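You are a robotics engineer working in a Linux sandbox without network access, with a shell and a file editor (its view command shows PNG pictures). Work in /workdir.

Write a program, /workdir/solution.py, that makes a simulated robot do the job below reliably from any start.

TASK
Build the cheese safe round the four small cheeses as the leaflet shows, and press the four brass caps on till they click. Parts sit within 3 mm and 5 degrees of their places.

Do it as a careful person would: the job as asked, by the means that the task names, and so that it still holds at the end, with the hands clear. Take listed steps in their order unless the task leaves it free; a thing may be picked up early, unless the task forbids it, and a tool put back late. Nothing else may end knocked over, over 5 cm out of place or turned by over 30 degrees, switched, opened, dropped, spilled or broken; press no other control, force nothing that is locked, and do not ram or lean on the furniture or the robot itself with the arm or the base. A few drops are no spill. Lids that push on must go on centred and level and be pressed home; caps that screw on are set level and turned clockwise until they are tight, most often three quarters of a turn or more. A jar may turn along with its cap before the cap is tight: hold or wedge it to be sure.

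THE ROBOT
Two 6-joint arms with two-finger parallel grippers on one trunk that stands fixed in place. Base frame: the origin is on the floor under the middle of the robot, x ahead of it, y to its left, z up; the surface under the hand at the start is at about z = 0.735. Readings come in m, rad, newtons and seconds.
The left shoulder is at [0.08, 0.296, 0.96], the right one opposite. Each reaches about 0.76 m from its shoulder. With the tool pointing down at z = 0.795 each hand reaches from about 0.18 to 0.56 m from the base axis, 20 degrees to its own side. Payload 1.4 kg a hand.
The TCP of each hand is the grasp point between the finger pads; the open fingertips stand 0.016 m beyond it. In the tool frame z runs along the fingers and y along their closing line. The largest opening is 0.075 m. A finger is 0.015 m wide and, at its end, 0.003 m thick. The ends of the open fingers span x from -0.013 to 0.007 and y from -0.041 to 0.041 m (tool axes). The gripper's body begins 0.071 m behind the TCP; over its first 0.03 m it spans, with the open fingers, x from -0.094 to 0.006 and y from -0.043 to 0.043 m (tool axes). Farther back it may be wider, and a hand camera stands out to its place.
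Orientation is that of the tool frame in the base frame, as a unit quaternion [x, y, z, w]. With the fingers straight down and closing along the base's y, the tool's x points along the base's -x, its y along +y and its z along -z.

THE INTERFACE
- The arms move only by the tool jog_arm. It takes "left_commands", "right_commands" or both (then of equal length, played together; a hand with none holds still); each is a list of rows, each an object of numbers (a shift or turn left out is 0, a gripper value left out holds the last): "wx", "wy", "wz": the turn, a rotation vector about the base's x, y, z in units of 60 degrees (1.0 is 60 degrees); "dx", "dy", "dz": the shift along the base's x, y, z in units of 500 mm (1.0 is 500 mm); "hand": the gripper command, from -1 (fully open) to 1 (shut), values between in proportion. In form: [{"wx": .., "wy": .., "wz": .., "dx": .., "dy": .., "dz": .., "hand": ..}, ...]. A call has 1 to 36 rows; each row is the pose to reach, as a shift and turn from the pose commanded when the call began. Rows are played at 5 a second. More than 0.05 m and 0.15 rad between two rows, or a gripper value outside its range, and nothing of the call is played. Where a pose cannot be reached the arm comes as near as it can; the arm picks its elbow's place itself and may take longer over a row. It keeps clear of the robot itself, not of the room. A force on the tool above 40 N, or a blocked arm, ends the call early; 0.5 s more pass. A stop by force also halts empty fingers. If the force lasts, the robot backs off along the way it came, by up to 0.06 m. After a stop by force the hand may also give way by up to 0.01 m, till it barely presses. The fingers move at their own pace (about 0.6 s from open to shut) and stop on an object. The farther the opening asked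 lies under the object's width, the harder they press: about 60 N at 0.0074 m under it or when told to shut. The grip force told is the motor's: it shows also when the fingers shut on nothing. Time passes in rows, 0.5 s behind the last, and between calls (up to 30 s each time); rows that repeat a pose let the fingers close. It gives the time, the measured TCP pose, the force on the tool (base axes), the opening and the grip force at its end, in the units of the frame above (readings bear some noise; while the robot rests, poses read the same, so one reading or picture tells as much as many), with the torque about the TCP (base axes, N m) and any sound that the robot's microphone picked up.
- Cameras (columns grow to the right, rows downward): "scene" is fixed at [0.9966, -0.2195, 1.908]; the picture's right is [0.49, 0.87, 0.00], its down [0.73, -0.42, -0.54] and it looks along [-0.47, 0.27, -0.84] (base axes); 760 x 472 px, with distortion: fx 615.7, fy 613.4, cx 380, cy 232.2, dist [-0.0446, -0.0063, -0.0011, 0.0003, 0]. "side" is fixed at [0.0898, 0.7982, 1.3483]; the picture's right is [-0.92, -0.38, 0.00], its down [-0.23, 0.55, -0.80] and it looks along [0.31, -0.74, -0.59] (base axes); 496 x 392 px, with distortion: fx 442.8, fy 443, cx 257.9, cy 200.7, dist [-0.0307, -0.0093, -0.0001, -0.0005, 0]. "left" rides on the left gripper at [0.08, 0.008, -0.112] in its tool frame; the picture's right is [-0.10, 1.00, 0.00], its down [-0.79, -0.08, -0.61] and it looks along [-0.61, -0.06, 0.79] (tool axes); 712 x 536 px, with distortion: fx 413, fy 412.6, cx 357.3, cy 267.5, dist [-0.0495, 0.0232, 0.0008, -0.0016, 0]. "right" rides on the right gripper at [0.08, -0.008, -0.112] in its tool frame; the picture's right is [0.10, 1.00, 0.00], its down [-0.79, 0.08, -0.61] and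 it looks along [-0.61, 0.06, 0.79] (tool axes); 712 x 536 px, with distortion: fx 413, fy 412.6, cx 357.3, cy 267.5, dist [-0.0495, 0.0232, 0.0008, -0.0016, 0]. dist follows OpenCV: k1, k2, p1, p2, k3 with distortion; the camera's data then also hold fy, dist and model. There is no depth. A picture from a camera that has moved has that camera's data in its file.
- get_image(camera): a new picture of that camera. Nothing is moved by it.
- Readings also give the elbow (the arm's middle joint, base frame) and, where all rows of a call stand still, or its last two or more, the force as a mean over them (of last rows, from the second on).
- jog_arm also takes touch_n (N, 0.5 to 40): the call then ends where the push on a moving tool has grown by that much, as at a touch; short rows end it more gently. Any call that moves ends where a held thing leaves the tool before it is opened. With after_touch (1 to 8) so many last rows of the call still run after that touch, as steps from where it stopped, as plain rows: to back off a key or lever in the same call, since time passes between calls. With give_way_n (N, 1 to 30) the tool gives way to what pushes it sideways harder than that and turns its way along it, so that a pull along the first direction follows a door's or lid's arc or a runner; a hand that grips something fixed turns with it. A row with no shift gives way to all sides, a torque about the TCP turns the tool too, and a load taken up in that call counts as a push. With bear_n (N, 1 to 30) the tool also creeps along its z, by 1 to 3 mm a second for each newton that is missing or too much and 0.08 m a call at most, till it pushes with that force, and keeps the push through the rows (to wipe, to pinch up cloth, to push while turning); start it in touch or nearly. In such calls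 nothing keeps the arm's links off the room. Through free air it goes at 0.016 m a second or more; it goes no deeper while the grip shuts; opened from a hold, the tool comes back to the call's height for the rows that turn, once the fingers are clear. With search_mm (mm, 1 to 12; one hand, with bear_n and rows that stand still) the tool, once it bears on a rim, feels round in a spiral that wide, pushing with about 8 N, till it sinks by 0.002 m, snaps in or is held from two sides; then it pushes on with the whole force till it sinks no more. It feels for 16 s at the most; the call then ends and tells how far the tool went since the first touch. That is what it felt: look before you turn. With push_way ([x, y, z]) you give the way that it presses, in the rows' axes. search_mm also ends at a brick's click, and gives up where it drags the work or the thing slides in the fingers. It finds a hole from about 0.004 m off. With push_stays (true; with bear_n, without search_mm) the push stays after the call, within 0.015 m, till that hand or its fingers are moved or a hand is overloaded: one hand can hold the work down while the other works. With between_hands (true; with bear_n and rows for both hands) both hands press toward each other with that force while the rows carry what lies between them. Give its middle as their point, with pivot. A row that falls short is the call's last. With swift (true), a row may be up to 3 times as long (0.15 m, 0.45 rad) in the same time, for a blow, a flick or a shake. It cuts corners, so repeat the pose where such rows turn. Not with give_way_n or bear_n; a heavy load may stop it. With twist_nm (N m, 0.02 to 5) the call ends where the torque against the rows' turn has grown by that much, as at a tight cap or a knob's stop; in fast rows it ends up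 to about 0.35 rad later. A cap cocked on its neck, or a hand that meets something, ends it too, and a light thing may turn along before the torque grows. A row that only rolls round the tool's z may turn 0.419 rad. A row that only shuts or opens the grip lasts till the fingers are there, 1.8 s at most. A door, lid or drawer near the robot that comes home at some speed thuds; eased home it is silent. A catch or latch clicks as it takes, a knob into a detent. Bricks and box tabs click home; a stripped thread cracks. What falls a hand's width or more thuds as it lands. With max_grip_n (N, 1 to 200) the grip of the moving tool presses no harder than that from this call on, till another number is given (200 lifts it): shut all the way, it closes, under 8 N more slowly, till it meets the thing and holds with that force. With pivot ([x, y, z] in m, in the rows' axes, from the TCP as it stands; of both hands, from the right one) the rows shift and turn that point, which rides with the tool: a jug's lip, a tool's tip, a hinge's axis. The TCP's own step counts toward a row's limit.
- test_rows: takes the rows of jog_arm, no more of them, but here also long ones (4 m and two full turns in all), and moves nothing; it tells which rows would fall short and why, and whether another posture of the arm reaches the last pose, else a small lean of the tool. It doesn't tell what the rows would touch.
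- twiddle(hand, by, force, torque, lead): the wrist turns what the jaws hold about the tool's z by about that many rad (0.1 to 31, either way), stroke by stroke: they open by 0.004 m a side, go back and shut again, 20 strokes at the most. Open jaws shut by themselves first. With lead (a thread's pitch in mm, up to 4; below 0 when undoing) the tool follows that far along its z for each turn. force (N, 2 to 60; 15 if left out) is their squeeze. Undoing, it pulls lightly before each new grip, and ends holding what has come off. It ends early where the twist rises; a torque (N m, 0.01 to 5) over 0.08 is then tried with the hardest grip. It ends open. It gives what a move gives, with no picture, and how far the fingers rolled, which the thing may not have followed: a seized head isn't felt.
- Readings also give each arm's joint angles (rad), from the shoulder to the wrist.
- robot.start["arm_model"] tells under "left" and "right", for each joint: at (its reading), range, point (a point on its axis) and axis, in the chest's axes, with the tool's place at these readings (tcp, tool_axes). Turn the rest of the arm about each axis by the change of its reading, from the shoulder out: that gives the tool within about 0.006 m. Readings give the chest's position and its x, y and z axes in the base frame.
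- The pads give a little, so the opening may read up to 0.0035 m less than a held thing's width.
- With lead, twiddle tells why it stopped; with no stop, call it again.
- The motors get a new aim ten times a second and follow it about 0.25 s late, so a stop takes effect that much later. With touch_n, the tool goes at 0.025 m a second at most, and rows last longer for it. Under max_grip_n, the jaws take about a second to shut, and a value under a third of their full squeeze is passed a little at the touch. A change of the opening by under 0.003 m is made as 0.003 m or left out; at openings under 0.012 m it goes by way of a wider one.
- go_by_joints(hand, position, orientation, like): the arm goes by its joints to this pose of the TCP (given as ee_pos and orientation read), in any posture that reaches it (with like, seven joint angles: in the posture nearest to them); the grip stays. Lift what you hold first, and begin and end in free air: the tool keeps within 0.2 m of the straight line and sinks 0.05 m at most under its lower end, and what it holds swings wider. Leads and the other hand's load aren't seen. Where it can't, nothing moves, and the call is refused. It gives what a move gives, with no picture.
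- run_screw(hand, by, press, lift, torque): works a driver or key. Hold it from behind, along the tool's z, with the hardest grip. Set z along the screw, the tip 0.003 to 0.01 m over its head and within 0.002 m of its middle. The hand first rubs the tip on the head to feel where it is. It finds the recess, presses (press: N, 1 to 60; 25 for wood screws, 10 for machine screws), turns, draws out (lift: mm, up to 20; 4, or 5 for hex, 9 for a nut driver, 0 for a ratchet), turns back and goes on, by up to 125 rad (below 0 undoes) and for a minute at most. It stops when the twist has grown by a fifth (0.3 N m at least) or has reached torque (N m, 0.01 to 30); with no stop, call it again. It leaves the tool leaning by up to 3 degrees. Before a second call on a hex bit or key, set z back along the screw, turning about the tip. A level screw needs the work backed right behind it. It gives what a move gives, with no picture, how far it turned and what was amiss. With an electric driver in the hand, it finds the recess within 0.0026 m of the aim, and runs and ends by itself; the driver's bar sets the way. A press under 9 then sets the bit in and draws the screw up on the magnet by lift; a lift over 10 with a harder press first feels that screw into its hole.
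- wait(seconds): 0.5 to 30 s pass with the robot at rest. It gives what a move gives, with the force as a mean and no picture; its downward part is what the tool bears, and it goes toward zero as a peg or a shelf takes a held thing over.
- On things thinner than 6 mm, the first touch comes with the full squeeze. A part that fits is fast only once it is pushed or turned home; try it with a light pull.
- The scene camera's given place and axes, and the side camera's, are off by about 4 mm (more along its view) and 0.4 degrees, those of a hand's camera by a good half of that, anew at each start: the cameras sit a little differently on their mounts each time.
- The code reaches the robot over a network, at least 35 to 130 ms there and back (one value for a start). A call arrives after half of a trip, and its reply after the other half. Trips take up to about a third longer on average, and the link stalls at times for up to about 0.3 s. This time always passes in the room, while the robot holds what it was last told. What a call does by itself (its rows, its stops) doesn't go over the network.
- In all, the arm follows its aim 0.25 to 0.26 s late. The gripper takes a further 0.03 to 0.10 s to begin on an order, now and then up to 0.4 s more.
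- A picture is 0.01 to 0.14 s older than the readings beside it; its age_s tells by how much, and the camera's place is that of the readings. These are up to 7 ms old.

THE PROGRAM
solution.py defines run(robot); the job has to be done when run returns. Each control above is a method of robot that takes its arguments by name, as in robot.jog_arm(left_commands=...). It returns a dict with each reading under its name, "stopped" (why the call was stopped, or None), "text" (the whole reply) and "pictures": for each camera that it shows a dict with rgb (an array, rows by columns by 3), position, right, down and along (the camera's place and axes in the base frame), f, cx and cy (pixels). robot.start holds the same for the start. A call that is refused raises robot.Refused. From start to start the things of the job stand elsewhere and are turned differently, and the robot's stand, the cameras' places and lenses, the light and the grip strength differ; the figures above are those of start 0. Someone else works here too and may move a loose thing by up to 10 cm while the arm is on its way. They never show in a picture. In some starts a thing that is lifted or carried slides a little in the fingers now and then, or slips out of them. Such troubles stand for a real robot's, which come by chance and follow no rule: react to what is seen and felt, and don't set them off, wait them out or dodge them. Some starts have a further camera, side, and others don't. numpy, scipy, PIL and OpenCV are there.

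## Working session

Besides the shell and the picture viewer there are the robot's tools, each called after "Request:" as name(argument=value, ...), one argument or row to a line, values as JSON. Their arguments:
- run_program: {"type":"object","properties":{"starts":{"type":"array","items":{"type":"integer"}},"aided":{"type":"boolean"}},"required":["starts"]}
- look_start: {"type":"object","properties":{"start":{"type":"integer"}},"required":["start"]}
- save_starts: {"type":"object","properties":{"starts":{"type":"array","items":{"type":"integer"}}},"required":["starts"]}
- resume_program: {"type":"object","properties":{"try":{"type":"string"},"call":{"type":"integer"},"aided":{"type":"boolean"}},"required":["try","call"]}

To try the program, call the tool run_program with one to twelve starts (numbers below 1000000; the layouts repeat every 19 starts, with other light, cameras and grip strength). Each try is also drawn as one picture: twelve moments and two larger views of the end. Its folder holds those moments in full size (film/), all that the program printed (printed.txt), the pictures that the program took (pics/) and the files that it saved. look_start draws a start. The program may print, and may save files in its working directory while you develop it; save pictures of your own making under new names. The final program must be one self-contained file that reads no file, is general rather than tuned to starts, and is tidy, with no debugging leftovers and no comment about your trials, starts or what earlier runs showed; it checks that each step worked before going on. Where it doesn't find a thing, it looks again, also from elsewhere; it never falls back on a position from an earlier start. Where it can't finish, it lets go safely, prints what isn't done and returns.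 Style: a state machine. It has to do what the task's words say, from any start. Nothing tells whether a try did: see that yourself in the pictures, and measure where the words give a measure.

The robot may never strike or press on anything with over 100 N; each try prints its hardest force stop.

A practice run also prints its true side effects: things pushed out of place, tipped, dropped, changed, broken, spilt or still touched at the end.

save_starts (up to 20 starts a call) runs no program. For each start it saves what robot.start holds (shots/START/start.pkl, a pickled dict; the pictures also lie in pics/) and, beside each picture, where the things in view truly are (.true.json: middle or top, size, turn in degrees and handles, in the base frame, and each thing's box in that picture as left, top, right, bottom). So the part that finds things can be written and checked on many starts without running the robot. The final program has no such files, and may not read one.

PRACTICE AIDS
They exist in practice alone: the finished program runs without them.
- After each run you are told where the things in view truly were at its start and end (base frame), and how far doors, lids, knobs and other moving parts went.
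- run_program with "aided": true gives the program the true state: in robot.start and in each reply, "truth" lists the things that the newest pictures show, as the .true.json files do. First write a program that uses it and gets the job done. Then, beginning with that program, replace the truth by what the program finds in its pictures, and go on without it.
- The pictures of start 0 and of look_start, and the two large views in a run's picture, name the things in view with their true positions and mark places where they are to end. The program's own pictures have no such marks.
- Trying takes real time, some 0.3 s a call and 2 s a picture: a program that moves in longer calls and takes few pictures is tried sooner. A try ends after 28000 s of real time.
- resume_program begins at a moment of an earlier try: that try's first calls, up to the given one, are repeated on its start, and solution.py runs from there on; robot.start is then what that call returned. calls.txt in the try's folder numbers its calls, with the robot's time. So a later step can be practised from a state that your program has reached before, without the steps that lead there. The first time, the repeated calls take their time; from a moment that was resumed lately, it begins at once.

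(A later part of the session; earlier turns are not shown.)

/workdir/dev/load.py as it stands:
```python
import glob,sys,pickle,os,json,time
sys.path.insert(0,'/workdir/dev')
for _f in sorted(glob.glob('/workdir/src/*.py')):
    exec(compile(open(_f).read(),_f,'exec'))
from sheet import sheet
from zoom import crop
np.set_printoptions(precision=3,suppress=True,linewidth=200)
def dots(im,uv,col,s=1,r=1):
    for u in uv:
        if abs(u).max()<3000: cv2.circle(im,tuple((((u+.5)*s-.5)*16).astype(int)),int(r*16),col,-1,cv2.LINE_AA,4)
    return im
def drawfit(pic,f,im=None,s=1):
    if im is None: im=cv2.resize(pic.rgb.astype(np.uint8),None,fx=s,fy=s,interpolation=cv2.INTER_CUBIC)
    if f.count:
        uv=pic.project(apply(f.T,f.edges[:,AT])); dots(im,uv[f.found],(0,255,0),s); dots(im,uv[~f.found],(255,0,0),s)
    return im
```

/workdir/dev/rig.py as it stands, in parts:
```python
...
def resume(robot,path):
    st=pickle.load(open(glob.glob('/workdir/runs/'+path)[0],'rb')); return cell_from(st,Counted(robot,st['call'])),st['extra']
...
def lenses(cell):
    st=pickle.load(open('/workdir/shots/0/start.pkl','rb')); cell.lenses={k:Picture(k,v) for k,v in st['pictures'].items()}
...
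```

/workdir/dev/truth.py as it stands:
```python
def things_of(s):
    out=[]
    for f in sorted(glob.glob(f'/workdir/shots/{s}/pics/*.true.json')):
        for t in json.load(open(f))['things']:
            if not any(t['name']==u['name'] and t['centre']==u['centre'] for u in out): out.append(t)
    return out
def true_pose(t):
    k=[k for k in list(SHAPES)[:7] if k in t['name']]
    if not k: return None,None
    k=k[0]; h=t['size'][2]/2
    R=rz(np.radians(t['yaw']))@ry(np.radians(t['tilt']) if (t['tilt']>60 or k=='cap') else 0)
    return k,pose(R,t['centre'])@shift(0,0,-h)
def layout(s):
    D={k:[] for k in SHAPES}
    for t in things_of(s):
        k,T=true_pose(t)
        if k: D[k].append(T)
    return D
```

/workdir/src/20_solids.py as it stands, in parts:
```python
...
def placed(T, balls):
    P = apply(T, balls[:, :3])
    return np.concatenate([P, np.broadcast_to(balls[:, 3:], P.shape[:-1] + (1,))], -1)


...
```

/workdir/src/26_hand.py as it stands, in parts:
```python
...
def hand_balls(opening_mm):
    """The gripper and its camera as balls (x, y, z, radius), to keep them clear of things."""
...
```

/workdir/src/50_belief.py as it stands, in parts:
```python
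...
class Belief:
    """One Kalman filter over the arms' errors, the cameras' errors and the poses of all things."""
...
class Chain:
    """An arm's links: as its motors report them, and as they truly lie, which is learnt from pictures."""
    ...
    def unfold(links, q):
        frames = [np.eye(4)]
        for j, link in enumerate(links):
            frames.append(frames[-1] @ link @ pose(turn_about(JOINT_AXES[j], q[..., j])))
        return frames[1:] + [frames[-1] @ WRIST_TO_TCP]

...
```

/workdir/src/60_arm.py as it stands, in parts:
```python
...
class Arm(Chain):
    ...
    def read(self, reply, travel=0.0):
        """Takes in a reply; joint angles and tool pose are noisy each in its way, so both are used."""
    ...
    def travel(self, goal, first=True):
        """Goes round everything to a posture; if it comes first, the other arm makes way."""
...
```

```bash
cd /workdir; cat src/80_build* dev/rig.py
```

```text
# ---------------------------------------------------------------- the places in the safe

class Place:
    """Where one part belongs: a pose on a thing that is there before it."""

    def __init__(self, kind, carrier, at, turn=0.0, guides=()):
        self.kind, self.carrier, self.guides, self.thing = kind, carrier, guides, None
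        self.local = pose(rz(turn), np.array(at) * MM)
        self.turns = pose(rz(np.arange(4) * np.pi / 2)) if kind in ("rack", "roof") else HANDLING[kind].turns

    def beside(self):
        """The things that tell where it is."""
        return [place.thing for place in (*self.guides, self.carrier)]

    def seats(self):
        T = self.carrier.thing.T
        if self.guides:
            tops = [inv(T) @ place.thing.T @ (0, 0, POST_TOP * MM, 1) - place.local @ (0, 0, POST_TOP * MM, 1) for place in self.guides]
            T = T @ shift(*np.mean(tops, 0)[:2], 0)
        return T @ self.local @ self.turns


def places(base):
    """All places, step by step as the leaflet has them."""
    ground = Place("rack", None, (0, 0, 0))
    ground.thing = base
    rack = Place("rack", ground, (0, 0, BASE_TOP - RECESS))
    cheeses = [Place("cheese", rack, (*RING * c, DECK)) for c in CORNERS]
    posts = [Place("post", ground, (*SOCKET * c, BASE_TOP - SHOULDER)) for c in CORNERS]
    panels = [Place("panel", ground, (*SOCKET * (CORNERS[k - 1] + CORNERS[k]) / 2, BASE_TOP), (k + 1) * np.pi / 2,
                    (posts[k - 1], posts[k])) for k in range(4)]
    eaves = BASE_TOP - SHOULDER + POST_TOP
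    roof = Place("roof", ground, (0, 0, eaves), guides=posts)
    caps = [Place("cap", ground, (*SOCKET * c, eaves + 10), guides=[post]) for c, post in zip(CORNERS, posts)]
    return [[rack], cheeses, posts, panels, [roof], caps]


# ---------------------------------------------------------------- the job

class Builder:
    """The state machine: each state is a method that does one step, checks it and returns the next state."""

    def __init__(self, cell):
        self.cell, self.steps, self.move = cell, None, None

    def choose(self):
        """Of the open places of the leaflet's next step, the hardest comes first, with the part that suits it best."""
        step = next((step for step in self.steps if not all(place.thing for place in step)), None)
        if step is None:
            return self.finish
        loose = [t for t in self.cell.known(step[0].kind) if not t.home]
        moves = [Move(self.cell, loose, place) for place in step if not place.thing]
        note("costs", np.array([m.cost for m in moves]))
        self.move = move = max((m for m in moves if np.isfinite(m.cost)), key=lambda m: m.cost)
        self.arm, self.thing, self.how = move.arm, move.thing, HANDLING[move.thing.kind]
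        note("move", self.thing.kind, self.arm.side, self.thing.T[:3, 3], move.place.seats()[0][:3, 3], round(lean(move.grip @ pose(DOWN)) / DEG), move.grip[:3, 3] / MM, move.short)
        return self.reach

    def reach(self):
        arm, thing = self.arm, self.thing
        arm.go(moved(thing.T @ self.move.grip, UP * (self.how.lift + 0.015)))
        arm.grip(self.how.wide)
        if not self.cell.look(arm.side, thing).get(thing):
            raise Trouble("not there")
        return self.grasp

    def grasp(self):
        arm, thing, how, grip = self.arm, self.thing, self.how, self.move.grip
        arm.line(moved(thing.T @ grip, UP * 0.006))
        self.cell.look(arm.side, thing)
        point = np.zeros(3)
        miss = arm.settle(thing.T @ grip, point, 1.5 * MM, 3, 0.7)
        note("grasp miss", miss / MM)
        arm.grip(0, how.force)
        note("opening", arm.opening / MM, arm.squeeze)
        if abs(arm.opening - how.width) > 0.005:
            raise Trouble("missed")
        thing.hand_to(arm)
        arm.held = thing
        thing.local[1, 3] -= apply(thing.local, grip[:3, 3])[1]
        thing.loosen(thing.play(1.2) + spread(0.3, 0.8))
        arm.line(moved(arm.T, UP * how.lift), 0.008)
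        self.cell.look(arm.side, thing)
        note("in hand", pose_step(thing.local @ grip) * U)
        return self.carry

    def seat(self):
        return self.move.place.seats()[self.move.turn]

    def tool_at(self, height):
        """Where the tool is when its load is this high above the seat."""
        return moved(self.seat(), UP * height) @ inv(self.thing.local)

    def offset(self):
        return pose_step(inv(self.seat()) @ self.thing.T)

    def sight_load(self, *cameras):
        for camera in cameras:
            self.cell.look(camera, self.thing, *self.move.place.beside())
            note("   offset", self.offset() * U, np.sqrt(np.diag(self.cell.belief.doubt(self.move.place.beside()[0], self.thing))) * U)

    def carry(self):
        arm, thing, how = self.arm, self.thing, self.how
        arm.go(self.tool_at(how.entry + HOVER))
        thing.loosen(thing.play(0.5))
        self.sight_load(arm.side)
        arm.line(self.tool_at(how.entry + 0.012))
        arm.claims = [arm.joints_for(self.tool_at(h))[0] for h in (how.entry / 2, 0)]
        self.watched = self.cell.watch(arm.other, thing, self.move.place.beside(), self.seat()[:3, 3] + UP * (how.entry + 0.01))
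        self.eyes = [arm.other.side] * self.watched + [arm.side]
        self.sight_load(*self.eyes)
        return self.tuck if thing.kind in ("rack", "post") else self.lower

    def push(self, T, point, force):
        return self.arm.pushing(self.arm.joints_for(T)[0], apply(T, point), force)

    def tuck(self):
        """A square foot into a square hole: tilted, one corner dips in, slides into the hole's corner, and the rest follows."""
        arm, thing, how, seat = self.arm, self.thing, self.how, self.seat()
        half, tilt = {"post": (6, 10 * DEG), "rack": (55.5, 2.5 * DEG)}[thing.kind]

        def at(corner, height, back, tilt):
            low, way = np.r_[corner * half * MM, 0], unit(np.r_[corner, 0])
            T = pose(rot(np.cross(UP, way) * tilt), low - way * back + UP * (how.entry + height))
            return seat @ T @ pose(None, -low) @ inv(thing.local)

        costs = awkwardness(arm, np.array([at(c, 0, 0, tilt) for c in CORNERS]), how.width, [thing], -1)
        corner = CORNERS[np.argmin(costs + self.cell.rng.uniform(0, 0.3, 4))]
        tip, way = apply(thing.local, np.r_[corner * half * MM, 0]), seat[:3, :3] @ unit(np.r_[corner, 0])
        arm.line(at(corner, 0.006, 0.0045, tilt))
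        arm.settle(at(corner, 0.006, 0.0045, tilt), tip, 1.2 * MM, 3, 0.7)
        arm.steer(self.push(at(corner, -0.001, 0.0045, tilt), tip, -3 * UP), step=0.004)
        note("touch", self.offset() * U, arm.force)
        slid = self.push(at(corner, -0.001, 0, tilt), tip, 3 * way - 3.5 * UP)
        arm.steer(slid, *[slid + a * SHAKE for a in (0.5, -0.5, 0.5, -0.5, 0)], step=0.006)
        note("slide", self.offset() * U, arm.force)
        arm.steer(self.push(at(corner, -0.003, 0, 0), tip, 1.5 * way - 5 * UP), step=0.006)
        note("right", self.offset() * U, arm.force)
        return self.press_home

    def lower(self):
        """Lines the load up just above where it enters, and lets it sink."""
        arm, thing, how = self.arm, self.thing, self.how
        foot = thing.local[:3, 3]
        for _ in range(4):
            start = arm.nodded(arm.joints_for(self.tool_at(how.entry))[0], foot, -0.006)
            arm.settle(arm.frames(start)[-1], foot, 0.6 * MM, 4, 0.7)
            self.sight_load(*self.eyes)
            foot = thing.local[:3, 3]
            height = self.offset()[2] - how.entry
            miss = pose_step(inv(self.tool_at(how.entry) @ thing.local) @ arm.frames(arm.nodded(arm.q, foot, height))[-1] @ thing.local)
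            note("miss", miss * U)
            if np.linalg.norm(miss[:2]) < 0.9 * MM:
                break
        arm.steer(arm.nodded(arm.joints_for_reported(arm.aim), foot, height + 0.007), step=0.003)
        note("nod", self.offset() * U, arm.force)
        return self.press_home

    def press_home(self):
        arm, thing, how, short = self.arm, self.thing, self.how, self.move.short
        foot, force = thing.local[:3, 3], {"cheese": 1.5}.get(thing.kind, 7)
        height = max(short, min(how.entry - 0.012, self.offset()[2] - 0.008))
        aim = self.push(self.tool_at(height), foot, -force * UP * (height == short))
        arm.steer(aim, *[aim + a * SHAKE for a in (0.6, -0.6, 0.6, -0.6, 0)], step=0.005)
        note("press", self.offset() * U, arm.force)
        if height > short:
            if self.offset()[2] > how.entry - 0.006:
                raise Trouble("stuck")
            arm.line(self.tool_at(short), 0.008)
            arm.steer(self.push(self.tool_at(short), foot, -4 * UP * (short == 0)), step=0.005)
            note("down", self.offset() * U, arm.force)
        return self.release

    def release(self):
        arm, thing, how, place = self.arm, self.thing, self.how, self.move.place
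        arm.steer(arm.joints_for(self.tool_at(self.move.short))[0], step=0.008)
        arm.grip(how.ajar, how.force)
        arm.held, arm.claims = None, []
        thing.reset(inv(place.carrier.thing.T) @ self.seat(), spread(np.array([1.5, 1.5, 1.5]), 1.5), place.carrier.thing)
        arm.line(moved(arm.T, UP * 0.04))
        self.sight_load(*self.eyes)
        place.thing, thing.home = thing, True
        return self.choose

    def finish(self):
        for arm in self.cell.arms.values():
            arm.rest()
# development rig: loads the sources, adds logging, state files and truth helpers
exec(open('/workdir/dev/load.py').read()); exec(open('/workdir/dev/truth.py').read())
U=np.array([1e3]*3+[1/DEG]*3)
np.set_printoptions(precision=2,suppress=True,linewidth=220)
_log=open('log.txt','w') if '/runs/' in os.getcwd() or not os.getcwd().endswith('workdir') else sys.stdout
CALLS=[0]
def log(*a): print('[%d]'%CALLS[0],*a,file=_log,flush=True)
class Counted:
    def __init__(s,r,n=0): s.r=r; s.start=r.start; s.Refused=r.Refused; CALLS[0]=n; s.last=r.start
    def __getattr__(s,k):
        f=getattr(s.r,k)
        def g(**kw):
            out=f(**kw); CALLS[0]+=1; s.last=out; return out
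        return g
def add_thing(cell,k,T,cov):
    th=Thing(cell.belief,k); th.reset(T,cov); th.known=True; cell.things.append(th); return th
def seed_from_truth(cell):
    for t in cell.robot.start['truth']:
        k,T=true_pose(t)
        if k:
            tilt=0.05 if k in('base','roof','rack') else 1.0 if t['tilt']==0 else 12
            add_thing(cell,k,T,spread(np.array([.5,.5,.3]),np.array([tilt,tilt,.01 if k in('cheese','cap') else .5])))
def fixtures0(cell):
    add_thing(cell,'leaflet',pose(rz(2.7*DEG),(.626,.208,TABLE)),spread(3,.3))
    add_thing(cell,'stand',pose(rz(106*DEG),(.5415,.359,TABLE)),spread(3,.3))
    add_thing(cell,'holder',pose(None,(.358,.387,TABLE)),spread(3,.3))
def state_of(cell):
    nodes=cell.belief.nodes; S=[]
    for n in nodes:
        d={k:(('node',nodes.index(v)) if any(v is m for m in nodes) else v) for k,v in n.__dict__.items() if k not in('belief','cell','shape')}
        S.append((type(n).__name__,d))
    return dict(cov=cell.belief.cov,nodes=S,cameras={k:nodes.index(v) for k,v in cell.cameras.items()},things=[nodes.index(t) for t in cell.things],call=CALLS[0])
def cell_from(st,robot=None):
    cell=Cell.__new__(Cell); cell.robot=robot; cell.belief=B=Belief(); cell.rng=np.random.default_rng(0); B.cov=st['cov'].copy()
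    B.nodes=[globals()[c].__new__(globals()[c]) for c,d in st['nodes']]
    for n,(c,d) in zip(B.nodes,st['nodes']):
        n.belief=B
        for k,v in d.items(): setattr(n,k,B.nodes[v[1]] if isinstance(v,tuple) and len(v)==2 and isinstance(v[0],str) and v[0]=='node' else v.copy() if isinstance(v,np.ndarray) else v)
        if c=='Arm': n.cell=cell
        if c=='Thing': n.shape=SHAPES[n.kind]
    cell.arms={n.side:n for n in B.nodes if isinstance(n,Arm)}; cell.left,cell.right=cell.arms['left'],cell.arms['right']
    cell.cameras={k:B.nodes[i] for k,i in st['cameras'].items()}; cell.things=[B.nodes[i] for i in st['things']]
    return cell
def save(cell,name,**extra): pickle.dump(dict(state_of(cell),extra=extra),open(name,'wb'))
def name_of(cell,t): return '%s%d'%(t.kind,[u for u in cell.things if u.kind==t.kind].index(t))
_snap,_match,_look=Cell.snap,Cell.match,Cell.look
FITS=[]
def snap(cell,cam):
    data=cell.robot.get_image(camera=cam)['pictures'][cam]; cell.pic=Picture(cam,data)
    if _log is not sys.stdout: save(cell,'s%04d.pkl'%CALLS[0],cam=cam,data={k:(cv2.imencode('.png',v)[1] if k=='rgb' else v) for k,v in data.items()})
    return cell.pic
def match(cell,pic,t,more=0):
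    f=_match(cell,pic,t,more); FITS.append((t,f,pose_step(inv(cell.belief.relative(cell.cameras[pic.camera],t)[0])@f.T)*U)); return f
def look(cell,cam,*wanted):
    FITS.clear(); t0=time.process_time(); seen=_look(cell,cam,*wanted); pic=cell.pic
    log('look',cam,'%.1fs'%(time.process_time()-t0),' | '.join('%s%s n%d s%.2f x%.0f d%.1f,%.1f,%.1f r%.1f'%('' if seen.get(t) else '!',name_of(cell,t),f.count,f.share,f.surprise,*d[:3],np.linalg.norm(d[3:])) for t,f,d in FITS))
    im=cv2.resize(pic.rgb.astype(np.uint8),None,fx=1.5,fy=1.5,interpolation=cv2.INTER_CUBIC)
    for t,f in {t:f for t,f,d in FITS}.items(): drawfit(pic,f,im,1.5)
    cell.overlay=im
    if _log is not sys.stdout: cv2.imwrite('l%04d.jpg'%CALLS[0],im[:,:,::-1])
    return seen
Cell.snap,Cell.match,Cell.look=snap,match,look
def replay(path):
    st=pickle.load(open(path,'rb')); cell=cell_from(st); d=dict(st['extra']['data']); d['rgb']=cv2.imdecode(d['rgb'],1)
    class R:
        def get_image(s,camera): return {'pictures':{camera:d}}
    cell.robot=R(); return cell,st['extra']['cam']
def vantages(cell,arm,spot,ranges=(.2,.24,.3,.38),els=(20,30,40,50,60,75)):
    az,el,d,roll=(a.ravel() for a in np.meshgrid(np.arange(0,360,15)*DEG,np.array(els)*DEG,ranges,np.arange(-90,91,30)*DEG))
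    R=rz(az)@ry(el)@np.array([[0,0,1.],[-1,0,0],[0,-1,0]])@rz(roll+np.pi)
    eye=spot-R[:,:,2]*d[:,None]
    T=pose(R@rx(-14*DEG),eye)@inv(cell.cameras[arm.side].local)
    q,spare=arm.joints_for(T); ok=spare>.08
    ok[ok]=arm.room(q[ok])>.025
    ok[ok]=[not hidden([(inv(B)@pose(None,e),s) for B,s in cell.obstacles()],(spot-e)[None])[0] for e in eye[ok]]
    return q[ok],az[ok],el[ok],d[ok],roll[ok]
def resume(robot,path):
    st=pickle.load(open(glob.glob('/workdir/runs/'+path)[0],'rb')); return cell_from(st,Counted(robot,st['call'])),st['extra']
note=log
def lenses(cell):
    st=pickle.load(open('/workdir/shots/0/start.pkl','rb')); cell.lenses={k:Picture(k,v) for k,v in st['pictures'].items()}
def save_builder(b,state):
    cell=b.cell; ix=lambda t: None if t is None else cell.things.index(t); P=sum(b.steps,[]) if b.steps else []
    d={k:v for k,v in b.__dict__.items() if k not in('cell','steps','move','arm','thing','how')}
    m=None if not b.move else {k:(v.side if k=='arm' else ix(v) if k=='thing' else P.index(v) if k=='place' else v) for k,v in b.move.__dict__.items()}
    save(cell,'b%04d.pkl'%CALLS[0],state=state.__name__,placed=[ix(p.thing) for p in P],move=m,rest=d)
def load_builder(robot,path):
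    cell,ex=resume(robot,path); lenses(cell); b=Builder(cell); b.__dict__.update(ex['rest']); b.steps=places(cell.known('base')[0]); P=sum(b.steps,[])
    for p,i in zip(P,ex['placed']): p.thing=None if i is None else cell.things[i]
    if ex['move']:
        b.move=m=Move.__new__(Move); m.__dict__.update(ex['move']); m.arm=b.arm=cell.arms[m.arm]; m.thing=b.thing=cell.things[m.thing]; m.place=P[m.place]; b.how=HANDLING[b.thing.kind]
    return b,getattr(b,ex['state'])
def drive(b,state,stop=lambda b,s:False):
    while state:
        save_builder(b,state); log('==',state.__name__)
        if stop(b,state): return
        state=state()
```

```bash
cd /workdir; cat solution.py; cat dev/calib.py; cat dev/fake.py; cat dev/t.py; cat dev/lg.sh; cat dev/show.py; cat dev/truth.py; cat dev/load.py; ls runs; sed -n 45,70p runs/017_start0/calls.txt | cut -c1-400
```

```text
exec(open('/workdir/dev/rig.py').read())
def run(robot):
    cell=Cell(Counted(robot)); seed_from_truth(cell); exec(open('/workdir/dev/fake.py').read(),globals()); fixtures(cell); L,R=cell.left,cell.right; rng=np.random.default_rng(5)
    add_thing(cell,'leaflet',pose(None,(.61,.2,TABLE)),spread(3,.3))
    for s in SIDES: cell.see_fingers(cell.snap(s))
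    R.rest(); base=cell.known('base')[0]; out=[]; c=cell.cameras['left']; t0=time.time()
    Q=np.vstack([cell.vantages(L,base.T[:3,3]+[x,y,.03],(.22,.3,.38)) for x,y in((0,0),(.04,.04),(-.04,-.04),(-.1,0))]); rng.shuffle(Q)
    done=[L.q]
    for n in range(26):
        q=Q[np.argmax([min(np.abs(q-d).sum() for d in done) for q in Q[:60+n*5]])]; done.append(q)
        try: L.travel(q)
        except Trouble as e: log(e); continue
        for k in range(2):
            if k:
                s=rng.choice([-1,1],6); L.steer(q+s*1.6*DEG,q)
            else: s=None
            pic=cell.snap('left')
            fit=Fit(pic,cell.sight(pic,c.T,base.shape,cell.blockers(base)),cell.belief.relative(c,base)[0],cell.belief.doubt(c,base)+spread(3,.7),cell.rng)
            log(n,L.q/DEG,fit.count,round(fit.share,2),pose_step(inv(cell.belief.relative(c,base)[0])@fit.T)*U,round(time.time()-t0))
            if fit.share>.7:
                out.append(dict(n=CALLS[0],side='left',q=L.q,slack=L.slack,cmd=L.joints_for_reported(L.aim),came=s,T0=base.T,T=cell.belief.relative(c,base)[0],I=fit.information,e=fit.evidence,mount=c.local))
                if k==0: cell.belief.learn(c,base,fit.information*.1,fit.evidence*.1)
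    pickle.dump(out,open('calib.pkl','wb'))
exec(open('/workdir/dev/rig.py').read())
# free fits of base and roof in every saved hand picture
out=[]
for f in sorted(glob.glob('runs/%s*/s0*.pkl'%sys.argv[1])):
    cell,cam=replay(f)
    if cam not in SIDES: continue
    pic=cell.snap(cam); arm=cell.arms[cam]
    for t in cell.known('base','roof','panel'):
        if isinstance(t.parent,Arm) or t.home or cell.in_view(pic,t)<.3: continue
        c=cell.cameras[cam]; fit=Fit(pic,cell.sight(pic,c.T,t.shape,cell.blockers(t)),cell.belief.relative(c,t)[0],cell.belief.doubt(c,t)+spread(2.5,.7),cell.rng)
        if fit.share>.75:
            d=np.linalg.lstsq(fit.information+np.eye(6)*1e-3,fit.evidence,rcond=None)[0]
            out.append(dict(n=int(f[-8:-4]),side=cam,q=arm.q,slack=arm.slack,cmd=arm.joints_for_reported(arm.aim),held=arm.held and arm.held.kind,thing=name_of(cell,t),T0=t.T,T=cell.belief.relative(c,t)[0],I=fit.information,e=fit.evidence,mount=c.local))
pickle.dump(out,open('dev/calib_%s.pkl'%sys.argv[1],'wb')); print(len(out))
# kinematic stand-in robot: perfect arms, no pictures
class Fake:
    class Refused(Exception): pass
    def __init__(s,n):
        s.start=pickle.load(open(f'/workdir/shots/{n}/start.pkl','rb')); s.start['truth']=things_of(n)
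        s.C={k:Chain(Belief(),k,np.zeros(6)) for k in SIDES}
        s.T={k:pose(Rotation.from_quat(s.start[k+'_orientation']).as_matrix(),s.start[k+'_ee_pos']) for k in SIDES}; s.op={k:.075 for k in SIDES}; s.width=lambda k:0; s.rows=0
    def reply(s):
        r=dict(stopped=None,text='',pictures={})
        for k in SIDES:
            q=s.C[k].joints_for_reported(s.T[k]); T=s.C[k].reported(q); q=q*(np.ones(6) if k=='right' else np.array([-1,1,1,1,-1,-1]))+[0,0,0,0,np.pi/2,0]
            r.update({k+'_joint angles':list(np.insert(q,2,0)),k+'_ee_pos':T[:3,3],k+'_orientation':Rotation.from_matrix(T[:3,:3]).as_quat(),k+'_opening':s.op[k],k+'_grasp_force':0,k+'_wrist_force':[0,0,0]})
        return r
    def get_image(s,camera): return dict(pictures={camera:s.start['pictures'][camera]})
    def go_by_joints(s,hand,position,orientation): s.T[hand]=pose(Rotation.from_quat(orientation).as_matrix(),position); return s.reply()
    def jog_arm(s,**kw):
        for k in SIDES:
            rows=kw.get(k+'_commands')
            if not rows: continue
            assert len(rows)<=36; T0=last=s.T[k]; s.rows+=len(rows)
            for r in rows:
                T=pose(rot(np.array([r['wx'],r['wy'],r['wz']])*60*DEG)@T0[:3,:3],T0[:3,3]+np.array([r['dx'],r['dy'],r['dz']])*.5); a,b=apart(last,T); last=T
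                if a>.05 or b>.15: raise s.Refused('step %.3f %.3f'%(a,b))
                if 'hand' in r: s.op[k]=(1-r['hand'])/2*.075 if r['hand']<.99 else s.width(k)
            s.T[k]=last
        return s.reply()
def fixtures(cell):
    P=np.array([t.T[:3,3] for t in cell.known('post')]); d=P[P[:,1].argmax()]-P[P[:,1].argmin()]
    add_thing(cell,'stand',pose(rz(heading(d)),(*P.mean(0)[:2],TABLE)),spread(3,.3))
    P=np.array([t.T[:3,3] for t in cell.known('panel')]); d=P[P[:,0].argmax()]-P[P[:,0].argmin()]
    add_thing(cell,'holder',pose(rz(heading(d)),(*P.mean(0)[:2],TABLE)),spread(3,.3))
def blind():
    Cell.look=lambda cell,cam,*w:{t:True for t in w}
exec(open('/workdir/dev/rig.py').read()); exec(open('/workdir/dev/fake.py').read()); blind(); save=lambda *a,**k:0
n=int(sys.argv[1]); F=Fake(n); cell=Cell(Counted(F)); seed_from_truth(cell); fixtures(cell)
b=Builder(cell); b.steps=places(cell.known('base')[0]); F.width=lambda k:b.how.width
t0=time.time()
drive(b,b.choose,lambda b,s:s==b.choose and any(p.thing for p in b.steps[5])); print(time.time()-t0,F.rows)
#!/bin/bash
# lg.sh [run] : short log of a run
d=$(ls -d /workdir/runs/${1}* | tail -1); echo $d
python3 - "$d" "${2:-0}" "${3:-99999}" <<'PY'
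import sys,re
for l in open(sys.argv[1]+'/log.txt'):
    m=re.match(r'\[(\d+)\]',l)
    if m and not int(sys.argv[2])<=int(m[1])<=int(sys.argv[3]): continue
    if ' look ' in l: l=re.sub(r' n\d+ s0?([\d.]+) x(\d+) d\S+ r\S+',lambda m:' '+m[1]+('x'+m[2] if int(m[2])>9 else ''),l).replace(' | ',' ')
    print(re.sub(r'  +',' ',l.rstrip())[:170])
PY
tail -4 $d/printed.txt
import sys,glob,cv2,numpy as np
# show.py RUN n n n ... : sheet of look overlays
d=sorted(glob.glob('/workdir/runs/%s*'%sys.argv[1]))[-1]; ims=[]
for n in sys.argv[2:]:
    im=cv2.imread('%s/l%04d.jpg'%(d,int(n))); im=cv2.resize(im,(800,602),interpolation=cv2.INTER_AREA); cv2.putText(im,n,(5,20),0,.7,(0,255,255),2); ims.append(im)
c=1 if len(ims)==1 else 2 if len(ims)<5 else 3
while len(ims)%c: ims.append(ims[0]*0)
S=np.vstack([np.hstack(ims[i:i+c]) for i in range(0,len(ims),c)]); s=min(1,1500/S.shape[1])
cv2.imwrite('/workdir/v/a.png',cv2.resize(S,None,fx=s,fy=s,interpolation=cv2.INTER_AREA))
def things_of(s):
    out=[]
    for f in sorted(glob.glob(f'/workdir/shots/{s}/pics/*.true.json')):
        for t in json.load(open(f))['things']:
            if not any(t['name']==u['name'] and t['centre']==u['centre'] for u in out): out.append(t)
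    return out
def true_pose(t):
    k=[k for k in list(SHAPES)[:7] if k in t['name']]
    if not k: return None,None
    k=k[0]; h=t['size'][2]/2
    R=rz(np.radians(t['yaw']))@ry(np.radians(t['tilt']) if (t['tilt']>60 or k=='cap') else 0)
    return k,pose(R,t['centre'])@shift(0,0,-h)
def layout(s):
    D={k:[] for k in SHAPES}
    for t in things_of(s):
        k,T=true_pose(t)
        if k: D[k].append(T)
    return D
import glob,sys,pickle,os,json,time
sys.path.insert(0,'/workdir/dev')
for _f in sorted(glob.glob('/workdir/src/*.py')):
    exec(compile(open(_f).read(),_f,'exec'))
from sheet import sheet
from zoom import crop
np.set_printoptions(precision=3,suppress=True,linewidth=200)
def dots(im,uv,col,s=1,r=1):
    for u in uv:
        if abs(u).max()<3000: cv2.circle(im,tuple((((u+.5)*s-.5)*16).astype(int)),int(r*16),col,-1,cv2.LINE_AA,4)
    return im
def drawfit(pic,f,im=None,s=1):
    if im is None: im=cv2.resize(pic.rgb.astype(np.uint8),None,fx=s,fy=s,interpolation=cv2.INTER_CUBIC)
    if f.count:
        uv=pic.project(apply(f.T,f.edges[:,AT])); dots(im,uv[f.found],(0,255,0),s); dots(im,uv[~f.found],(255,0,0),s)
    return im
002_start7
003_start0
004_start0
005_start0
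005_start1
005_start10
006_start0
007_start0
009_start0
010_start0
010_start1
011_start0
012_start0
013_start0
014_start0
015_start0
016_start0
017_start0
017_start19
45 80.9 s jog_arm
46 81.0 s get_image
47 88.2 s jog_arm
48 88.3 s get_image
49 89.8 s jog_arm
50 89.8 s get_image
51 92.9 s jog_arm
52 93.0 s get_image
53 93.9 s jog_arm
54 94.0 s get_image
55 95.5 s jog_arm
56 95.6 s get_image
57 96.5 s jog_arm
58 96.5 s get_image
59 97.7 s jog_arm
60 97.7 s get_image
61 98.6 s jog_arm
62 98.7 s get_image
63 99.8 s jog_arm
64 99.9 s get_image
65 100.8 s jog_arm
66 100.8 s get_image
67 103.3 s jog_arm
68 108.8 s jog_arm
69 108.9 s get_image
70 110.8 s jog_arm
```

View /workdir/start0/pics/000_scene.png

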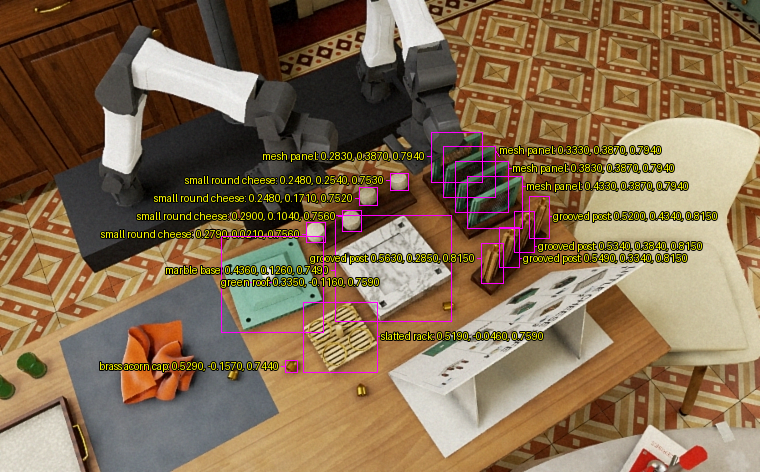

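```bash
cd /workdir; sed -n 20,40p runs/017_start0/log.txt | cut -c1-200; ls runs/017_start0 | head -30; cat > solution.py <<'EOF'
exec(open('/workdir/dev/rig.py').read())
def run(robot):
    cell,ex=resume(robot,'017_start0/s0050.pkl'); L=cell.left; lenses(cell)
    cal=pickle.load(open('/workdir/runs/017_start0/calib.pkl','rb'))
    goal=[c for c in cal if c['n']>50][0]['cmd']; print(goal/DEG)
    R=cell.robot; f=R.r.jog_arm
    class W:
        start=R.start; Refused=R.Refused
        def jog_arm(s,**kw):
            t=robot.test_rows(**{k:v for k,v in kw.items() if 'commands' in k}); print('TEST',{k:v for k,v in t.items() if k!='pictures'})
            o=f(**kw); print(len(kw['left_commands']),o['text']); print([k for k in o]); return o
    cell.robot=W()
    L.travel(goal); print(L.q/DEG)
EOF
```

```text
[46] 9 [-11.32  36.8   68.95  74.08   7.57 -96.6 ] 170 1.0 [-0.76  0.16  0.33  0.08  0.05  0.16] 72
[48] 10 [ -7.71 -37.71 156.8   17.71   7.95  55.39] 233 0.94 [-1.26 -2.21 -1.63 -0.29  0.42 -0.09] 79
[50] 10 [ -7.29 -38.47 157.3   17.31   8.31  55.92] 234 0.94 [-0.56 -0.64  0.43 -0.09  0.2  -0.09] 81
[52] 11 [-53.72  12.31 144.51  -4.13 -52.2  -14.75] 233 0.95 [-0.88 -0.49  0.88 -0.02  0.07  0.2 ] 84
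[54] 11 [-53.72  12.31 144.51  -4.13 -52.2  -14.75] 233 0.95 [-0.11 -0.54  0.17 -0.05  0.04  0.08] 86
[56] 12 [-50.26  10.51 144.92  -3.07 -45.83 -20.88] 235 0.96 [ 1.62 -1.17  0.3   0.02  0.01 -0.14] 88
[58] 12 [-50.15  10.47 144.96  -3.12 -45.82 -20.82] 235 0.94 [-0.43 -0.36  0.36  0.02  0.09  0.07] 89
[60] 13 [-50.19  10.2  146.04  -4.78 -45.37 -18.22] 232 0.95 [-0.36 -0.43  0.23 -0.02  0.12  0.03] 91
[62] 13 [-50.2   10.19 146.01  -4.69 -45.37 -18.27] 232 0.95 [-0.18 -0.47  0.17 -0.05  0.08  0.05] 93
[64] 14 [-50.21  10.17 146.05  -4.72 -45.37 -18.27] 232 0.95 [-0.27 -0.56  0.16 -0.04  0.07  0.04] 95
[66] 14 [-50.2   10.18 146.09  -4.8  -45.38 -18.25] 232 0.94 [-0.1  -0.42  0.12 -0.02  0.04  0.02] 97
[67] stopped on the way: stopped in row 9 (left hand): the force on the tool passed its limit at 40 N (the readings are from after the stop); the commanded pose is now the measured one
[69] 16 [-41.43  48.43  60.52  80.39 -31.83   4.31] 250 0.99 [-1.5   1.07  0.49 -0.01  0.16  0.02] 105
[71] 16 [-41.41  49.35  59.87  81.32 -31.31   3.73] 255 1.0 [-0.05 -0.19  0.5  -0.17  0.03 -0.03] 107
[74] 17 [-39.98  20.53  93.4   70.73  -6.86  54.27] 264 0.98 [ 1.14 -0.37 -0.06 -0.14 -0.09  0.01] 112
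[76] 17 [-39.66  20.31  93.67  69.89  -6.57  54.56] 262 0.98 [ 1.15 -0.9   0.02 -0.13  0.11 -0.16] 114
[78] 18 [-60.22   7.68 141.91  14.29 -29.59  52.31] 198 0.98 [ 1.38  0.44  0.29 -0.01 -0.15  0.11] 117
[80] 18 [-60.12   7.68 141.79  14.08 -29.81  52.48] 199 0.98 [ 0.77 -0.08 -0.31 -0.08 -0.04  0.03] 119
[82] 19 [-50.79   9.4  121.87  34.68 -34.71 -71.82] 288 0.98 [ 2.59  0.12 -0.11 -0.02 -0.07 -0.12] 126
[84] 19 [-50.91   9.67 122.07  34.77 -34.5  -71.79] 288 0.99 [-2.02  1.71  0.44  0.06  0.14  0.4 ] 128
[86] 20 [-27.38  48.82  65.4   72.12   3.19 -33.09] 222 0.97 [ 0.66 -1.05 -0.46 -0.09 -0.    0.06] 132
calib.pkl
calls.txt
film
film.png
log.txt
pics
printed.txt
s0001.pkl
s0002.pkl
s0007.pkl
s0009.pkl
s0011.pkl
s0013.pkl
s0016.pkl
s0018.pkl
s0020.pkl
s0022.pkl
s0024.pkl
s0026.pkl
s0028.pkl
s0030.pkl
s0032.pkl
s0034.pkl
s0036.pkl
s0038.pkl
s0040.pkl
s0042.pkl
s0044.pkl
s0046.pkl
s0048.pkl
```

Request:
resume_program(
  try="017_start0",
  call=50,
  aided=true,
)

```text
start 0: the program ran to its end; ended at 93 s after 2 calls; force stops 0; side effects: none; picture: runs/018_start0/film.png
truly, at the start (base frame, m): marble base middle [0.436, 0.126, 0.749], turned -87.0 degrees; grooved post middle [0.52, 0.434, 0.815], turned -74.0 degrees; grooved post middle [0.534, 0.384, 0.815], turned -74.0 degrees; grooved post middle [0.549, 0.334, 0.815], turned -74.0 degrees; grooved post middle [0.563, 0.285, 0.815], turned -74.0 degrees; slatted rack middle [0.519, -0.046, 0.759], turned 92.0 degrees; small round cheese middle [0.248, 0.254, 0.753], turned -24.0 degrees; small round cheese middle [0.248, 0.171, 0.752], turned 14.0 degrees; small round cheese middle [0.29, 0.104, 0.756], turned 52.0 degrees; small round cheese middle [0.279, 0.021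, 0.756], turned 78.0 degrees; mesh panel middle [0.283, 0.387, 0.794], turned -90.0 degrees; mesh panel middle [0.333, 0.387, 0.794], turned -90.0 degrees; mesh panel middle [0.383, 0.387, 0.794], turned -90.0 degrees; mesh panel middle [0.433, 0.387, 0.794], turned -90.0 degrees; green roof middle [0.335, -0.116, 0.759], turned -97.0 degrees; brass acorn cap middle [0.529, -0.157, 0.744], turned 120.0 degrees
truly, at the end (base frame, m): marble base middle [0.436, 0.126, 0.749], turned -87.0 degrees; grooved post middle [0.52, 0.434, 0.815], turned -74.0 degrees; grooved post middle [0.534, 0.384, 0.815], turned -74.0 degrees; grooved post middle [0.549, 0.334, 0.815], turned -74.0 degrees; grooved post middle [0.563, 0.285, 0.815], turned -74.0 degrees; slatted rack middle [0.519, -0.046, 0.759], turned 92.0 degrees; small round cheese middle [0.248, 0.254, 0.753], turned -24.0 degrees; small round cheese middle [0.248, 0.171, 0.752], turned 14.0 degrees; small round cheese middle [0.29, 0.104, 0.756], turned 52.0 degrees; small round cheese middle [0.279, 0.021, 0.756], turned 78.0 degrees; mesh panel middle [0.283, 0.387, 0.794], turned -90.0 degrees; mesh panel middle [0.333, 0.387, 0.794], turned -90.0 degrees; mesh panel middle [0.383, 0.387, 0.794], turned -90.0 degrees; mesh panel middle [0.433, 0.387, 0.794], turned -90.0 degrees; green roof middle [0.335, -0.116, 0.759], turned -97.0 degrees; brass acorn cap middle [0.529, -0.157, 0.744], turned 120.0 degrees
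'foot_top_z': [0.743, 0.769]}, {'name': 'small round cheese', 'centre': [0.279, 0.021, 0.756], 'size': [0.041, 0.04, 0.026], 'yaw': 78.0, 'tilt': 0, 'foot_top_z': [0.743, 0.769]}, {'name': 'mesh panel', 'centre': [0.283, 0.387, 0.794], 'size': [0.127, 0.012, 0.109], 'yaw': -90.0, 'tilt': 0, 'foot_top_z': [0.74, 0.849]}, {'name': 'mesh panel', 'centre': [0.333, 0.387, 0.794], 'size': [0.127, 0.012, 0.109], 'yaw': -90.0, 'tilt': 0, 'foot_top_z': [0.74, 0.849]}, {'name': 'mesh panel', 'centre': [0.383, 0.387, 0.794], 'size': [0.127, 0.012, 0.109], 'yaw': -90.0, 'tilt': 0, 'foot_top_z': [0.74, 0.849]}, {'name': 'mesh panel', 'centre': [0.433, 0.387, 0.794], 'size': [0.127, 0.012, 0.109], 'yaw': -90.0, 'tilt': 0, 'foot_top_z': [0.74, 0.849]}, {'name': 'green roof', 'centre': [0.335, -0.116, 0.759], 'size': [0.172, 0.172, 0.049], 'yaw': -97.0, 'tilt': 0, 'foot_top_z': [0.735, 0.784]}, {'name': 'brass acorn cap', 'centre': [0.529, -0.157, 0.744], 'size': [0.018, 0.018, 0.024], 'yaw': 120.0, 'tilt': 90, 'foot_top_z': [0.735, 0.753]}]}
15 clock: 93.0
left_ee_pos: [0.3222, 0.1532, 0.832]
left_orientation: [0.195, 0.858, 0.236, 0.413]
left_wrist_force: [-1.1, 0.8, 0.9]
left_moment: [0.03, 0.05, -0.03]
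left_opening: 0.075
left_grasp_force: 0.1
left_joint angles: [0.939, 0.216, 0.0, 2.52, -0.063, 2.482, 0.257]
left_elbow: [0.105, 0.238, 1.218]
left hand out of reach, approached as far as the arm can: row 12 (row 12: the arm would meet the robot's body; short by 0.004 m and 0.017 rad)
right_ee_pos: [0.2907, -0.4595, 1.0588]
right_orientation: [0.294, 0.951, -0.03, 0.093]
right_wrist_force: [0.0, -0.6, -0.7]
right_moment: [-0.02, -0.01, -0.02]
right_opening: 0.075
right_grasp_force: 0.1
right_joint angles: [-0.604, 0.066, 0.0, 1.424, 1.456, 1.573, -0.002]
right_elbow: [0.0909, -0.3212, 1.2229]
left joints allow a turn about the tool's z of: [2.094, 0.0]
chest position: [-0.0001, 0.0, 0.9598]
chest axes: [[1.0, 0.0, 0.0], [0.0, 1.0, 0.0], [0.0, 0.0, 1.0]]
['stopped', 'text', 'clock', 'left_ee_pos', 'left_orientation', 'left_wrist_force', 'left_moment', 'left_opening', 'left_grasp_force', 'left_joint angles', 'left_elbow', 'left hand out of reach, approached as far as the arm can', 'right_ee_pos', 'right_orientation', 'right_wrist_force', 'right_moment', 'right_opening', 'right_grasp_force', 'right_joint angles', 'right_elbow', "left joints allow a turn about the tool's z of", 'chest position', 'chest axes', 'truth', 'pictures']
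[-53.74  12.38 144.43  -3.61 -52.19 -14.77]
```

```bash
cd /workdir; cut -c1-700 runs/018_start0/printed.txt | head -12
```

```text
[-54.95  14.13 143.83  -4.76 -54.   -16.84]
TEST {'stopped': None, 'text': "left hand would fall short: row 12, 13 (row 12: the arm would meet the robot's body; short by 0.004 m and 0.017 rad; no clear posture reaches the last pose from here; it does with the tool turned by [-0.157, 0.14, -0.175] rad about the base axes)", 'left hand would fall short': "row 12, 13 (row 12: the arm would meet the robot's body; short by 0.004 m and 0.017 rad; no clear posture reaches the last pose from here; it does with the tool turned by [-0.157, 0.14, -0.175] rad about the base axes)", 'truth': [{'name': 'marble base', 'centre': [0.436, 0.126, 0.749], 'size': [0.18, 0.18, 0.028], 'yaw': -87.0, 'tilt': 0, 'foot_top_z': [0.735, 0.763]}, {'name': 'groov
15 clock: 93.0
left_ee_pos: [0.3222, 0.1532, 0.832]
left_orientation: [0.195, 0.858, 0.236, 0.413]
left_wrist_force: [-1.1, 0.8, 0.9]
left_moment: [0.03, 0.05, -0.03]
left_opening: 0.075
left_grasp_force: 0.1
left_joint angles: [0.939, 0.216, 0.0, 2.52, -0.063, 2.482, 0.257]
left_elbow: [0.105, 0.238, 1.218]
left hand out of reach, approached as far as the arm can: row 12 (row 12: the arm would meet the robot's body; short by 0.004 m and 0.017 rad)
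```

```bash
cd /workdir; cat > dev/t3.py <<'EOF'
exec(open('/workdir/dev/rig.py').read())
C=Chain(Belief(),'left',np.zeros(6))
for q in ([-53.72,12.31,144.51,-4.13,-52.2,-14.75],[-50.2,10.19,146.01,-4.69,-45.37,-18.27],[-60.22,7.68,141.91,14.29,-29.59,52.31],[-7.71,-37.71,156.8,17.71,7.95,55.39]):
    F=C.unfold(C.drawn,np.array(q)*DEG)
    print([ (f[:3,3]*1000).round().tolist() for f in F])
    B=placed(F[-1],hand_balls(75)); print('hand minx',(B[:,0]-B[:,3]).min(),B[(B[:,0]-B[:,3]).argmin()],'minz',(B[:,2]-B[:,3]).min())
import pickle
for r in ('017_start19',):
    for c in pickle.load(open('runs/%s/calib.pkl'%r,'rb')): print(c['n'],c['q']/DEG,(c['cmd']-c['q'])/DEG)
EOF
python3 dev/t3.py
```

```text
[[60.0, 300.0, 960.0], [72.0, 284.0, 960.0], [105.0, 239.0, 1218.0], [195.0, 116.0, 1016.0], [215.0, 89.0, 951.0], [215.0, 89.0, 951.0], [323.0, 152.0, 833.0]]
hand minx 0.1579635345898189 [0.18 0.17 0.84 0.03] minz 0.7986731446944496
[[60.0, 300.0, 960.0], [73.0, 285.0, 960.0], [103.0, 249.0, 1220.0], [201.0, 131.0, 1020.0], [224.0, 103.0, 955.0], [224.0, 103.0, 955.0], [322.0, 155.0, 824.0]]
hand minx 0.1575303319540836 [0.18 0.17 0.84 0.03] minz 0.7930699349398568
[[60.0, 300.0, 960.0], [70.0, 283.0, 960.0], [87.0, 252.0, 1222.0], [175.0, 99.0, 1041.0], [185.0, 82.0, 970.0], [185.0, 82.0, 970.0], [287.0, 129.0, 840.0]]
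hand minx 0.15244539525623166 [0.19 0.08 0.96 0.04] minz 0.8063488792693482
[[60.0, 300.0, 960.0], [80.0, 297.0, 960.0], [-80.0, 319.0, 1169.0], [161.0, 286.0, 1102.0], [211.0, 280.0, 1048.0], [211.0, 280.0, 1048.0], [310.0, 279.0, 907.0]]
hand minx 0.17922459579525957 [0.22 0.28 1.04 0.04] minz 0.873947800505556
7 [-36.42   8.82 142.1   -2.91 -10.87  94.86] [-0.05  0.13  0.02 -0.2  -0.04  0.22]
9 [-36.42   9.51 142.16  -3.32 -10.68  95.41] [-0.06 -0.56 -0.05  0.22 -0.22 -0.33]
12 [ -33.03   11.68  130.18   15.03  -20.4  -108.19] [ 0.04 -0.07  0.18 -0.12 -0.09 -0.34]
14 [ -33.32   11.21  130.58   15.03  -20.84 -108.9 ] [ 0.33  0.4  -0.22 -0.11  0.35  0.38]
16 [-38.66  53.81  66.96  68.28 -43.22 -56.38] [-0.13  0.05  0.34 -0.14 -0.08  0.49]
18 [-38.61  53.51  67.51  67.91 -43.67 -55.97] [-0.18  0.36 -0.21  0.22  0.37  0.08]
20 [-16.38  41.17  78.7   66.11  21.22  98.98] [ 0.22 -0.38 -0.    0.01  0.31  0.37]
22 [-16.36  41.46  78.78  66.29  21.71  99.43] [ 0.19 -0.67 -0.08 -0.17 -0.18 -0.07]
24 [  4.83  -2.18 144.9    3.71  29.8  -21.8 ] [ 0.23 -0.36  0.34 -0.37  0.28 -0.22]
26 [  4.69  -2.02 144.79   3.73  29.7  -21.89] [ 0.37 -0.53  0.45 -0.39  0.38 -0.12]
28 [ -6.29 -38.79 157.1   18.21   9.11  56.3 ] [-0.22 -0.44  0.47  0.05 -0.41  0.32]
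30 [ -6.6  -39.22 157.77  17.97   8.53  56.38] [ 0.1  -0.01 -0.19  0.28  0.17  0.24]
32 [ -19.18   37.57   85.9    63.49   12.72 -105.81] [-0.18  0.41 -0.24  0.25 -0.   -0.21]
34 [ -19.2    38.34   85.68   64.11   12.9  -106.1 ] [-0.16 -0.36 -0.02 -0.37 -0.18  0.08]
37 [-59.79  17.69 108.68  49.52 -33.16  29.6 ] [-0.08 -0.33  0.14 -0.11 -0.25  0.26]
39 [-60.24  17.6  108.68  49.48 -33.17  29.91] [ 0.37 -0.23  0.14 -0.07 -0.24 -0.05]
41 [ 19.1    7.08 114.72  50.43  36.32  71.12] [-0.02 -0.37 -0.03 -0.01  0.11 -0.28]
43 [ 18.86   5.99 114.91  49.93  36.43  70.5 ] [ 0.21  0.73 -0.22  0.5  -0.    0.34]
45 [-25.    55.56  54.01  80.51  10.68  -7.7 ] [-0.23  0.64 -0.49  0.39 -0.44 -0.23]
47 [-25.41  56.8   53.52  81.01   9.96  -7.88] [ 0.18 -0.6   0.   -0.11  0.28 -0.04]
49 [ -54.01   33.2   103.41   49.5   -51.56 -102.09] [-0.26 -0.47  0.29 -0.48 -0.45 -0.38]
51 [ -54.47   32.22  103.49   49.41  -52.18 -102.61] [ 0.2   0.51  0.21 -0.4   0.17  0.14]
53 [ -8.38  24.58 113.    46.    24.21 -50.31] [ 0.05 -0.34  0.11 -0.05  0.38  0.13]
55 [ -8.4   24.6  112.92  46.23  24.63 -50.39] [ 0.08 -0.36  0.18 -0.29 -0.03  0.21]
57 [-32.71 -22.71 132.8   41.81 -10.78  38.52] [-0.11 -0.35  0.28 -0.4  -0.26  0.15]
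59 [-32.5  -22.88 133.02  41.63 -11.13  38.62] [-0.32 -0.18  0.06 -0.22  0.09  0.06]
61 [-45.85  52.9   68.59  77.83 -27.6  109.36] [-0.25  0.51 -0.2   0.2  -0.25  0.06]
63 [-46.26  54.01  68.2   78.37 -27.5  109.5 ] [ 0.16 -0.6   0.19 -0.34 -0.36 -0.09]
65 [-46.79  10.19 128.32  21.9  -39.81 -12.41] [ 0.01 -0.41  0.32 -0.49 -0.27 -0.35]
67 [-46.5   10.01 129.36  21.2  -39.75 -12.38] [-0.28 -0.23 -0.71  0.21 -0.33 -0.39]
69 [-44.37  34.6   72.77  76.47 -14.48  27.61] [ 0.11  0.24 -0.07 -0.07  0.34  0.17]
71 [-44.24  35.3   73.12  76.73 -13.9   27.81] [-0.02 -0.46 -0.41 -0.33 -0.24 -0.03]
73 [-11.2  -12.31 134.89  42.79  19.79 -96.27] [ 0.07 -0.2   0.28 -0.52  0.13 -0.1 ]
75 [-10.79 -12.06 134.9   42.27  20.11 -95.91] [-0.34 -0.46  0.27 -0.   -0.19 -0.46]
77 [-10.51  11.5  156.16 -31.5   15.4  -93.09] [ 0.08  0.2  -0.12  0.24  0.01  0.19]
79 [-10.03  12.   155.81 -31.27  15.43 -93.11] [-0.4  -0.29  0.23  0.   -0.02  0.2 ]
81 [-24.34  22.16 108.59  35.99  18.11  47.75] [-0.17 -0.16  0.23  0.18  0.06  0.1 ]
83 [-24.57  22.4  109.08  35.9   18.53  48.02] [ 0.06 -0.4  -0.25  0.27 -0.36 -0.17]
85 [-46.93   4.82 165.58 -36.73 -40.48 -84.05] [-0.08  0.05 -0.1   0.18 -0.2  -0.37]
87 [-47.79   5.67 166.3  -37.4  -39.79 -83.46] [ 0.78 -0.8  -0.81  0.84 -0.9  -0.96]
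90 [ -0.31  -6.31 150.38  -0.97  23.74  79.58] [ 2.27  1.14 -3.26  2.86  3.44 -0.04]
92 [  0.14  -6.04 150.71  -0.56  23.98  79.72] [ 1.82  0.87 -3.59  2.44  3.2  -0.18]
94 [-32.72  31.24  94.17  48.87  -0.8  -15.96] [ 0.74 -0.57 -0.78  0.01 -0.66 -1.48]
96 [-33.15  31.4   93.81  49.7   -1.26 -16.19] [ 1.17 -0.73 -0.41 -0.83 -0.21 -1.25]
98 [-52.41   6.8  119.39  40.63 -22.52  83.11] [ 2.57 -0.7  -2.09  1.3   2.34  1.13]
100 [-52.32   5.78 120.09  40.27 -22.36  83.8 ] [ 2.48  0.32 -2.79  1.66  2.18  0.45]
102 [-39.78  13.22 108.18  48.1  -17.47 -61.17] [ 0.58 -0.28 -1.15  0.11 -1.46 -1.6 ]
104 [-39.84  13.2  107.7   48.16 -17.74 -61.02] [ 0.64 -0.26 -0.67  0.04 -1.19 -1.75]
106 [-7.31 54.39 75.38 67.18 43.19  6.41] [ 1.01 -0.3  -0.99  0.03  0.24 -2.71]
108 [-7.36 55.13 75.6  67.04 43.51  6.16] [ 1.07 -1.05 -1.21  0.18 -0.08 -2.46]
110 [-20.28  12.6  132.01  10.1   15.55 -40.92] [ 0.59 -1.52 -0.36  0.05 -0.97 -2.08]
112 [-20.12  11.31 132.42  10.08  15.7  -41.25] [ 0.43 -0.23 -0.77  0.07 -1.13 -1.75]
```

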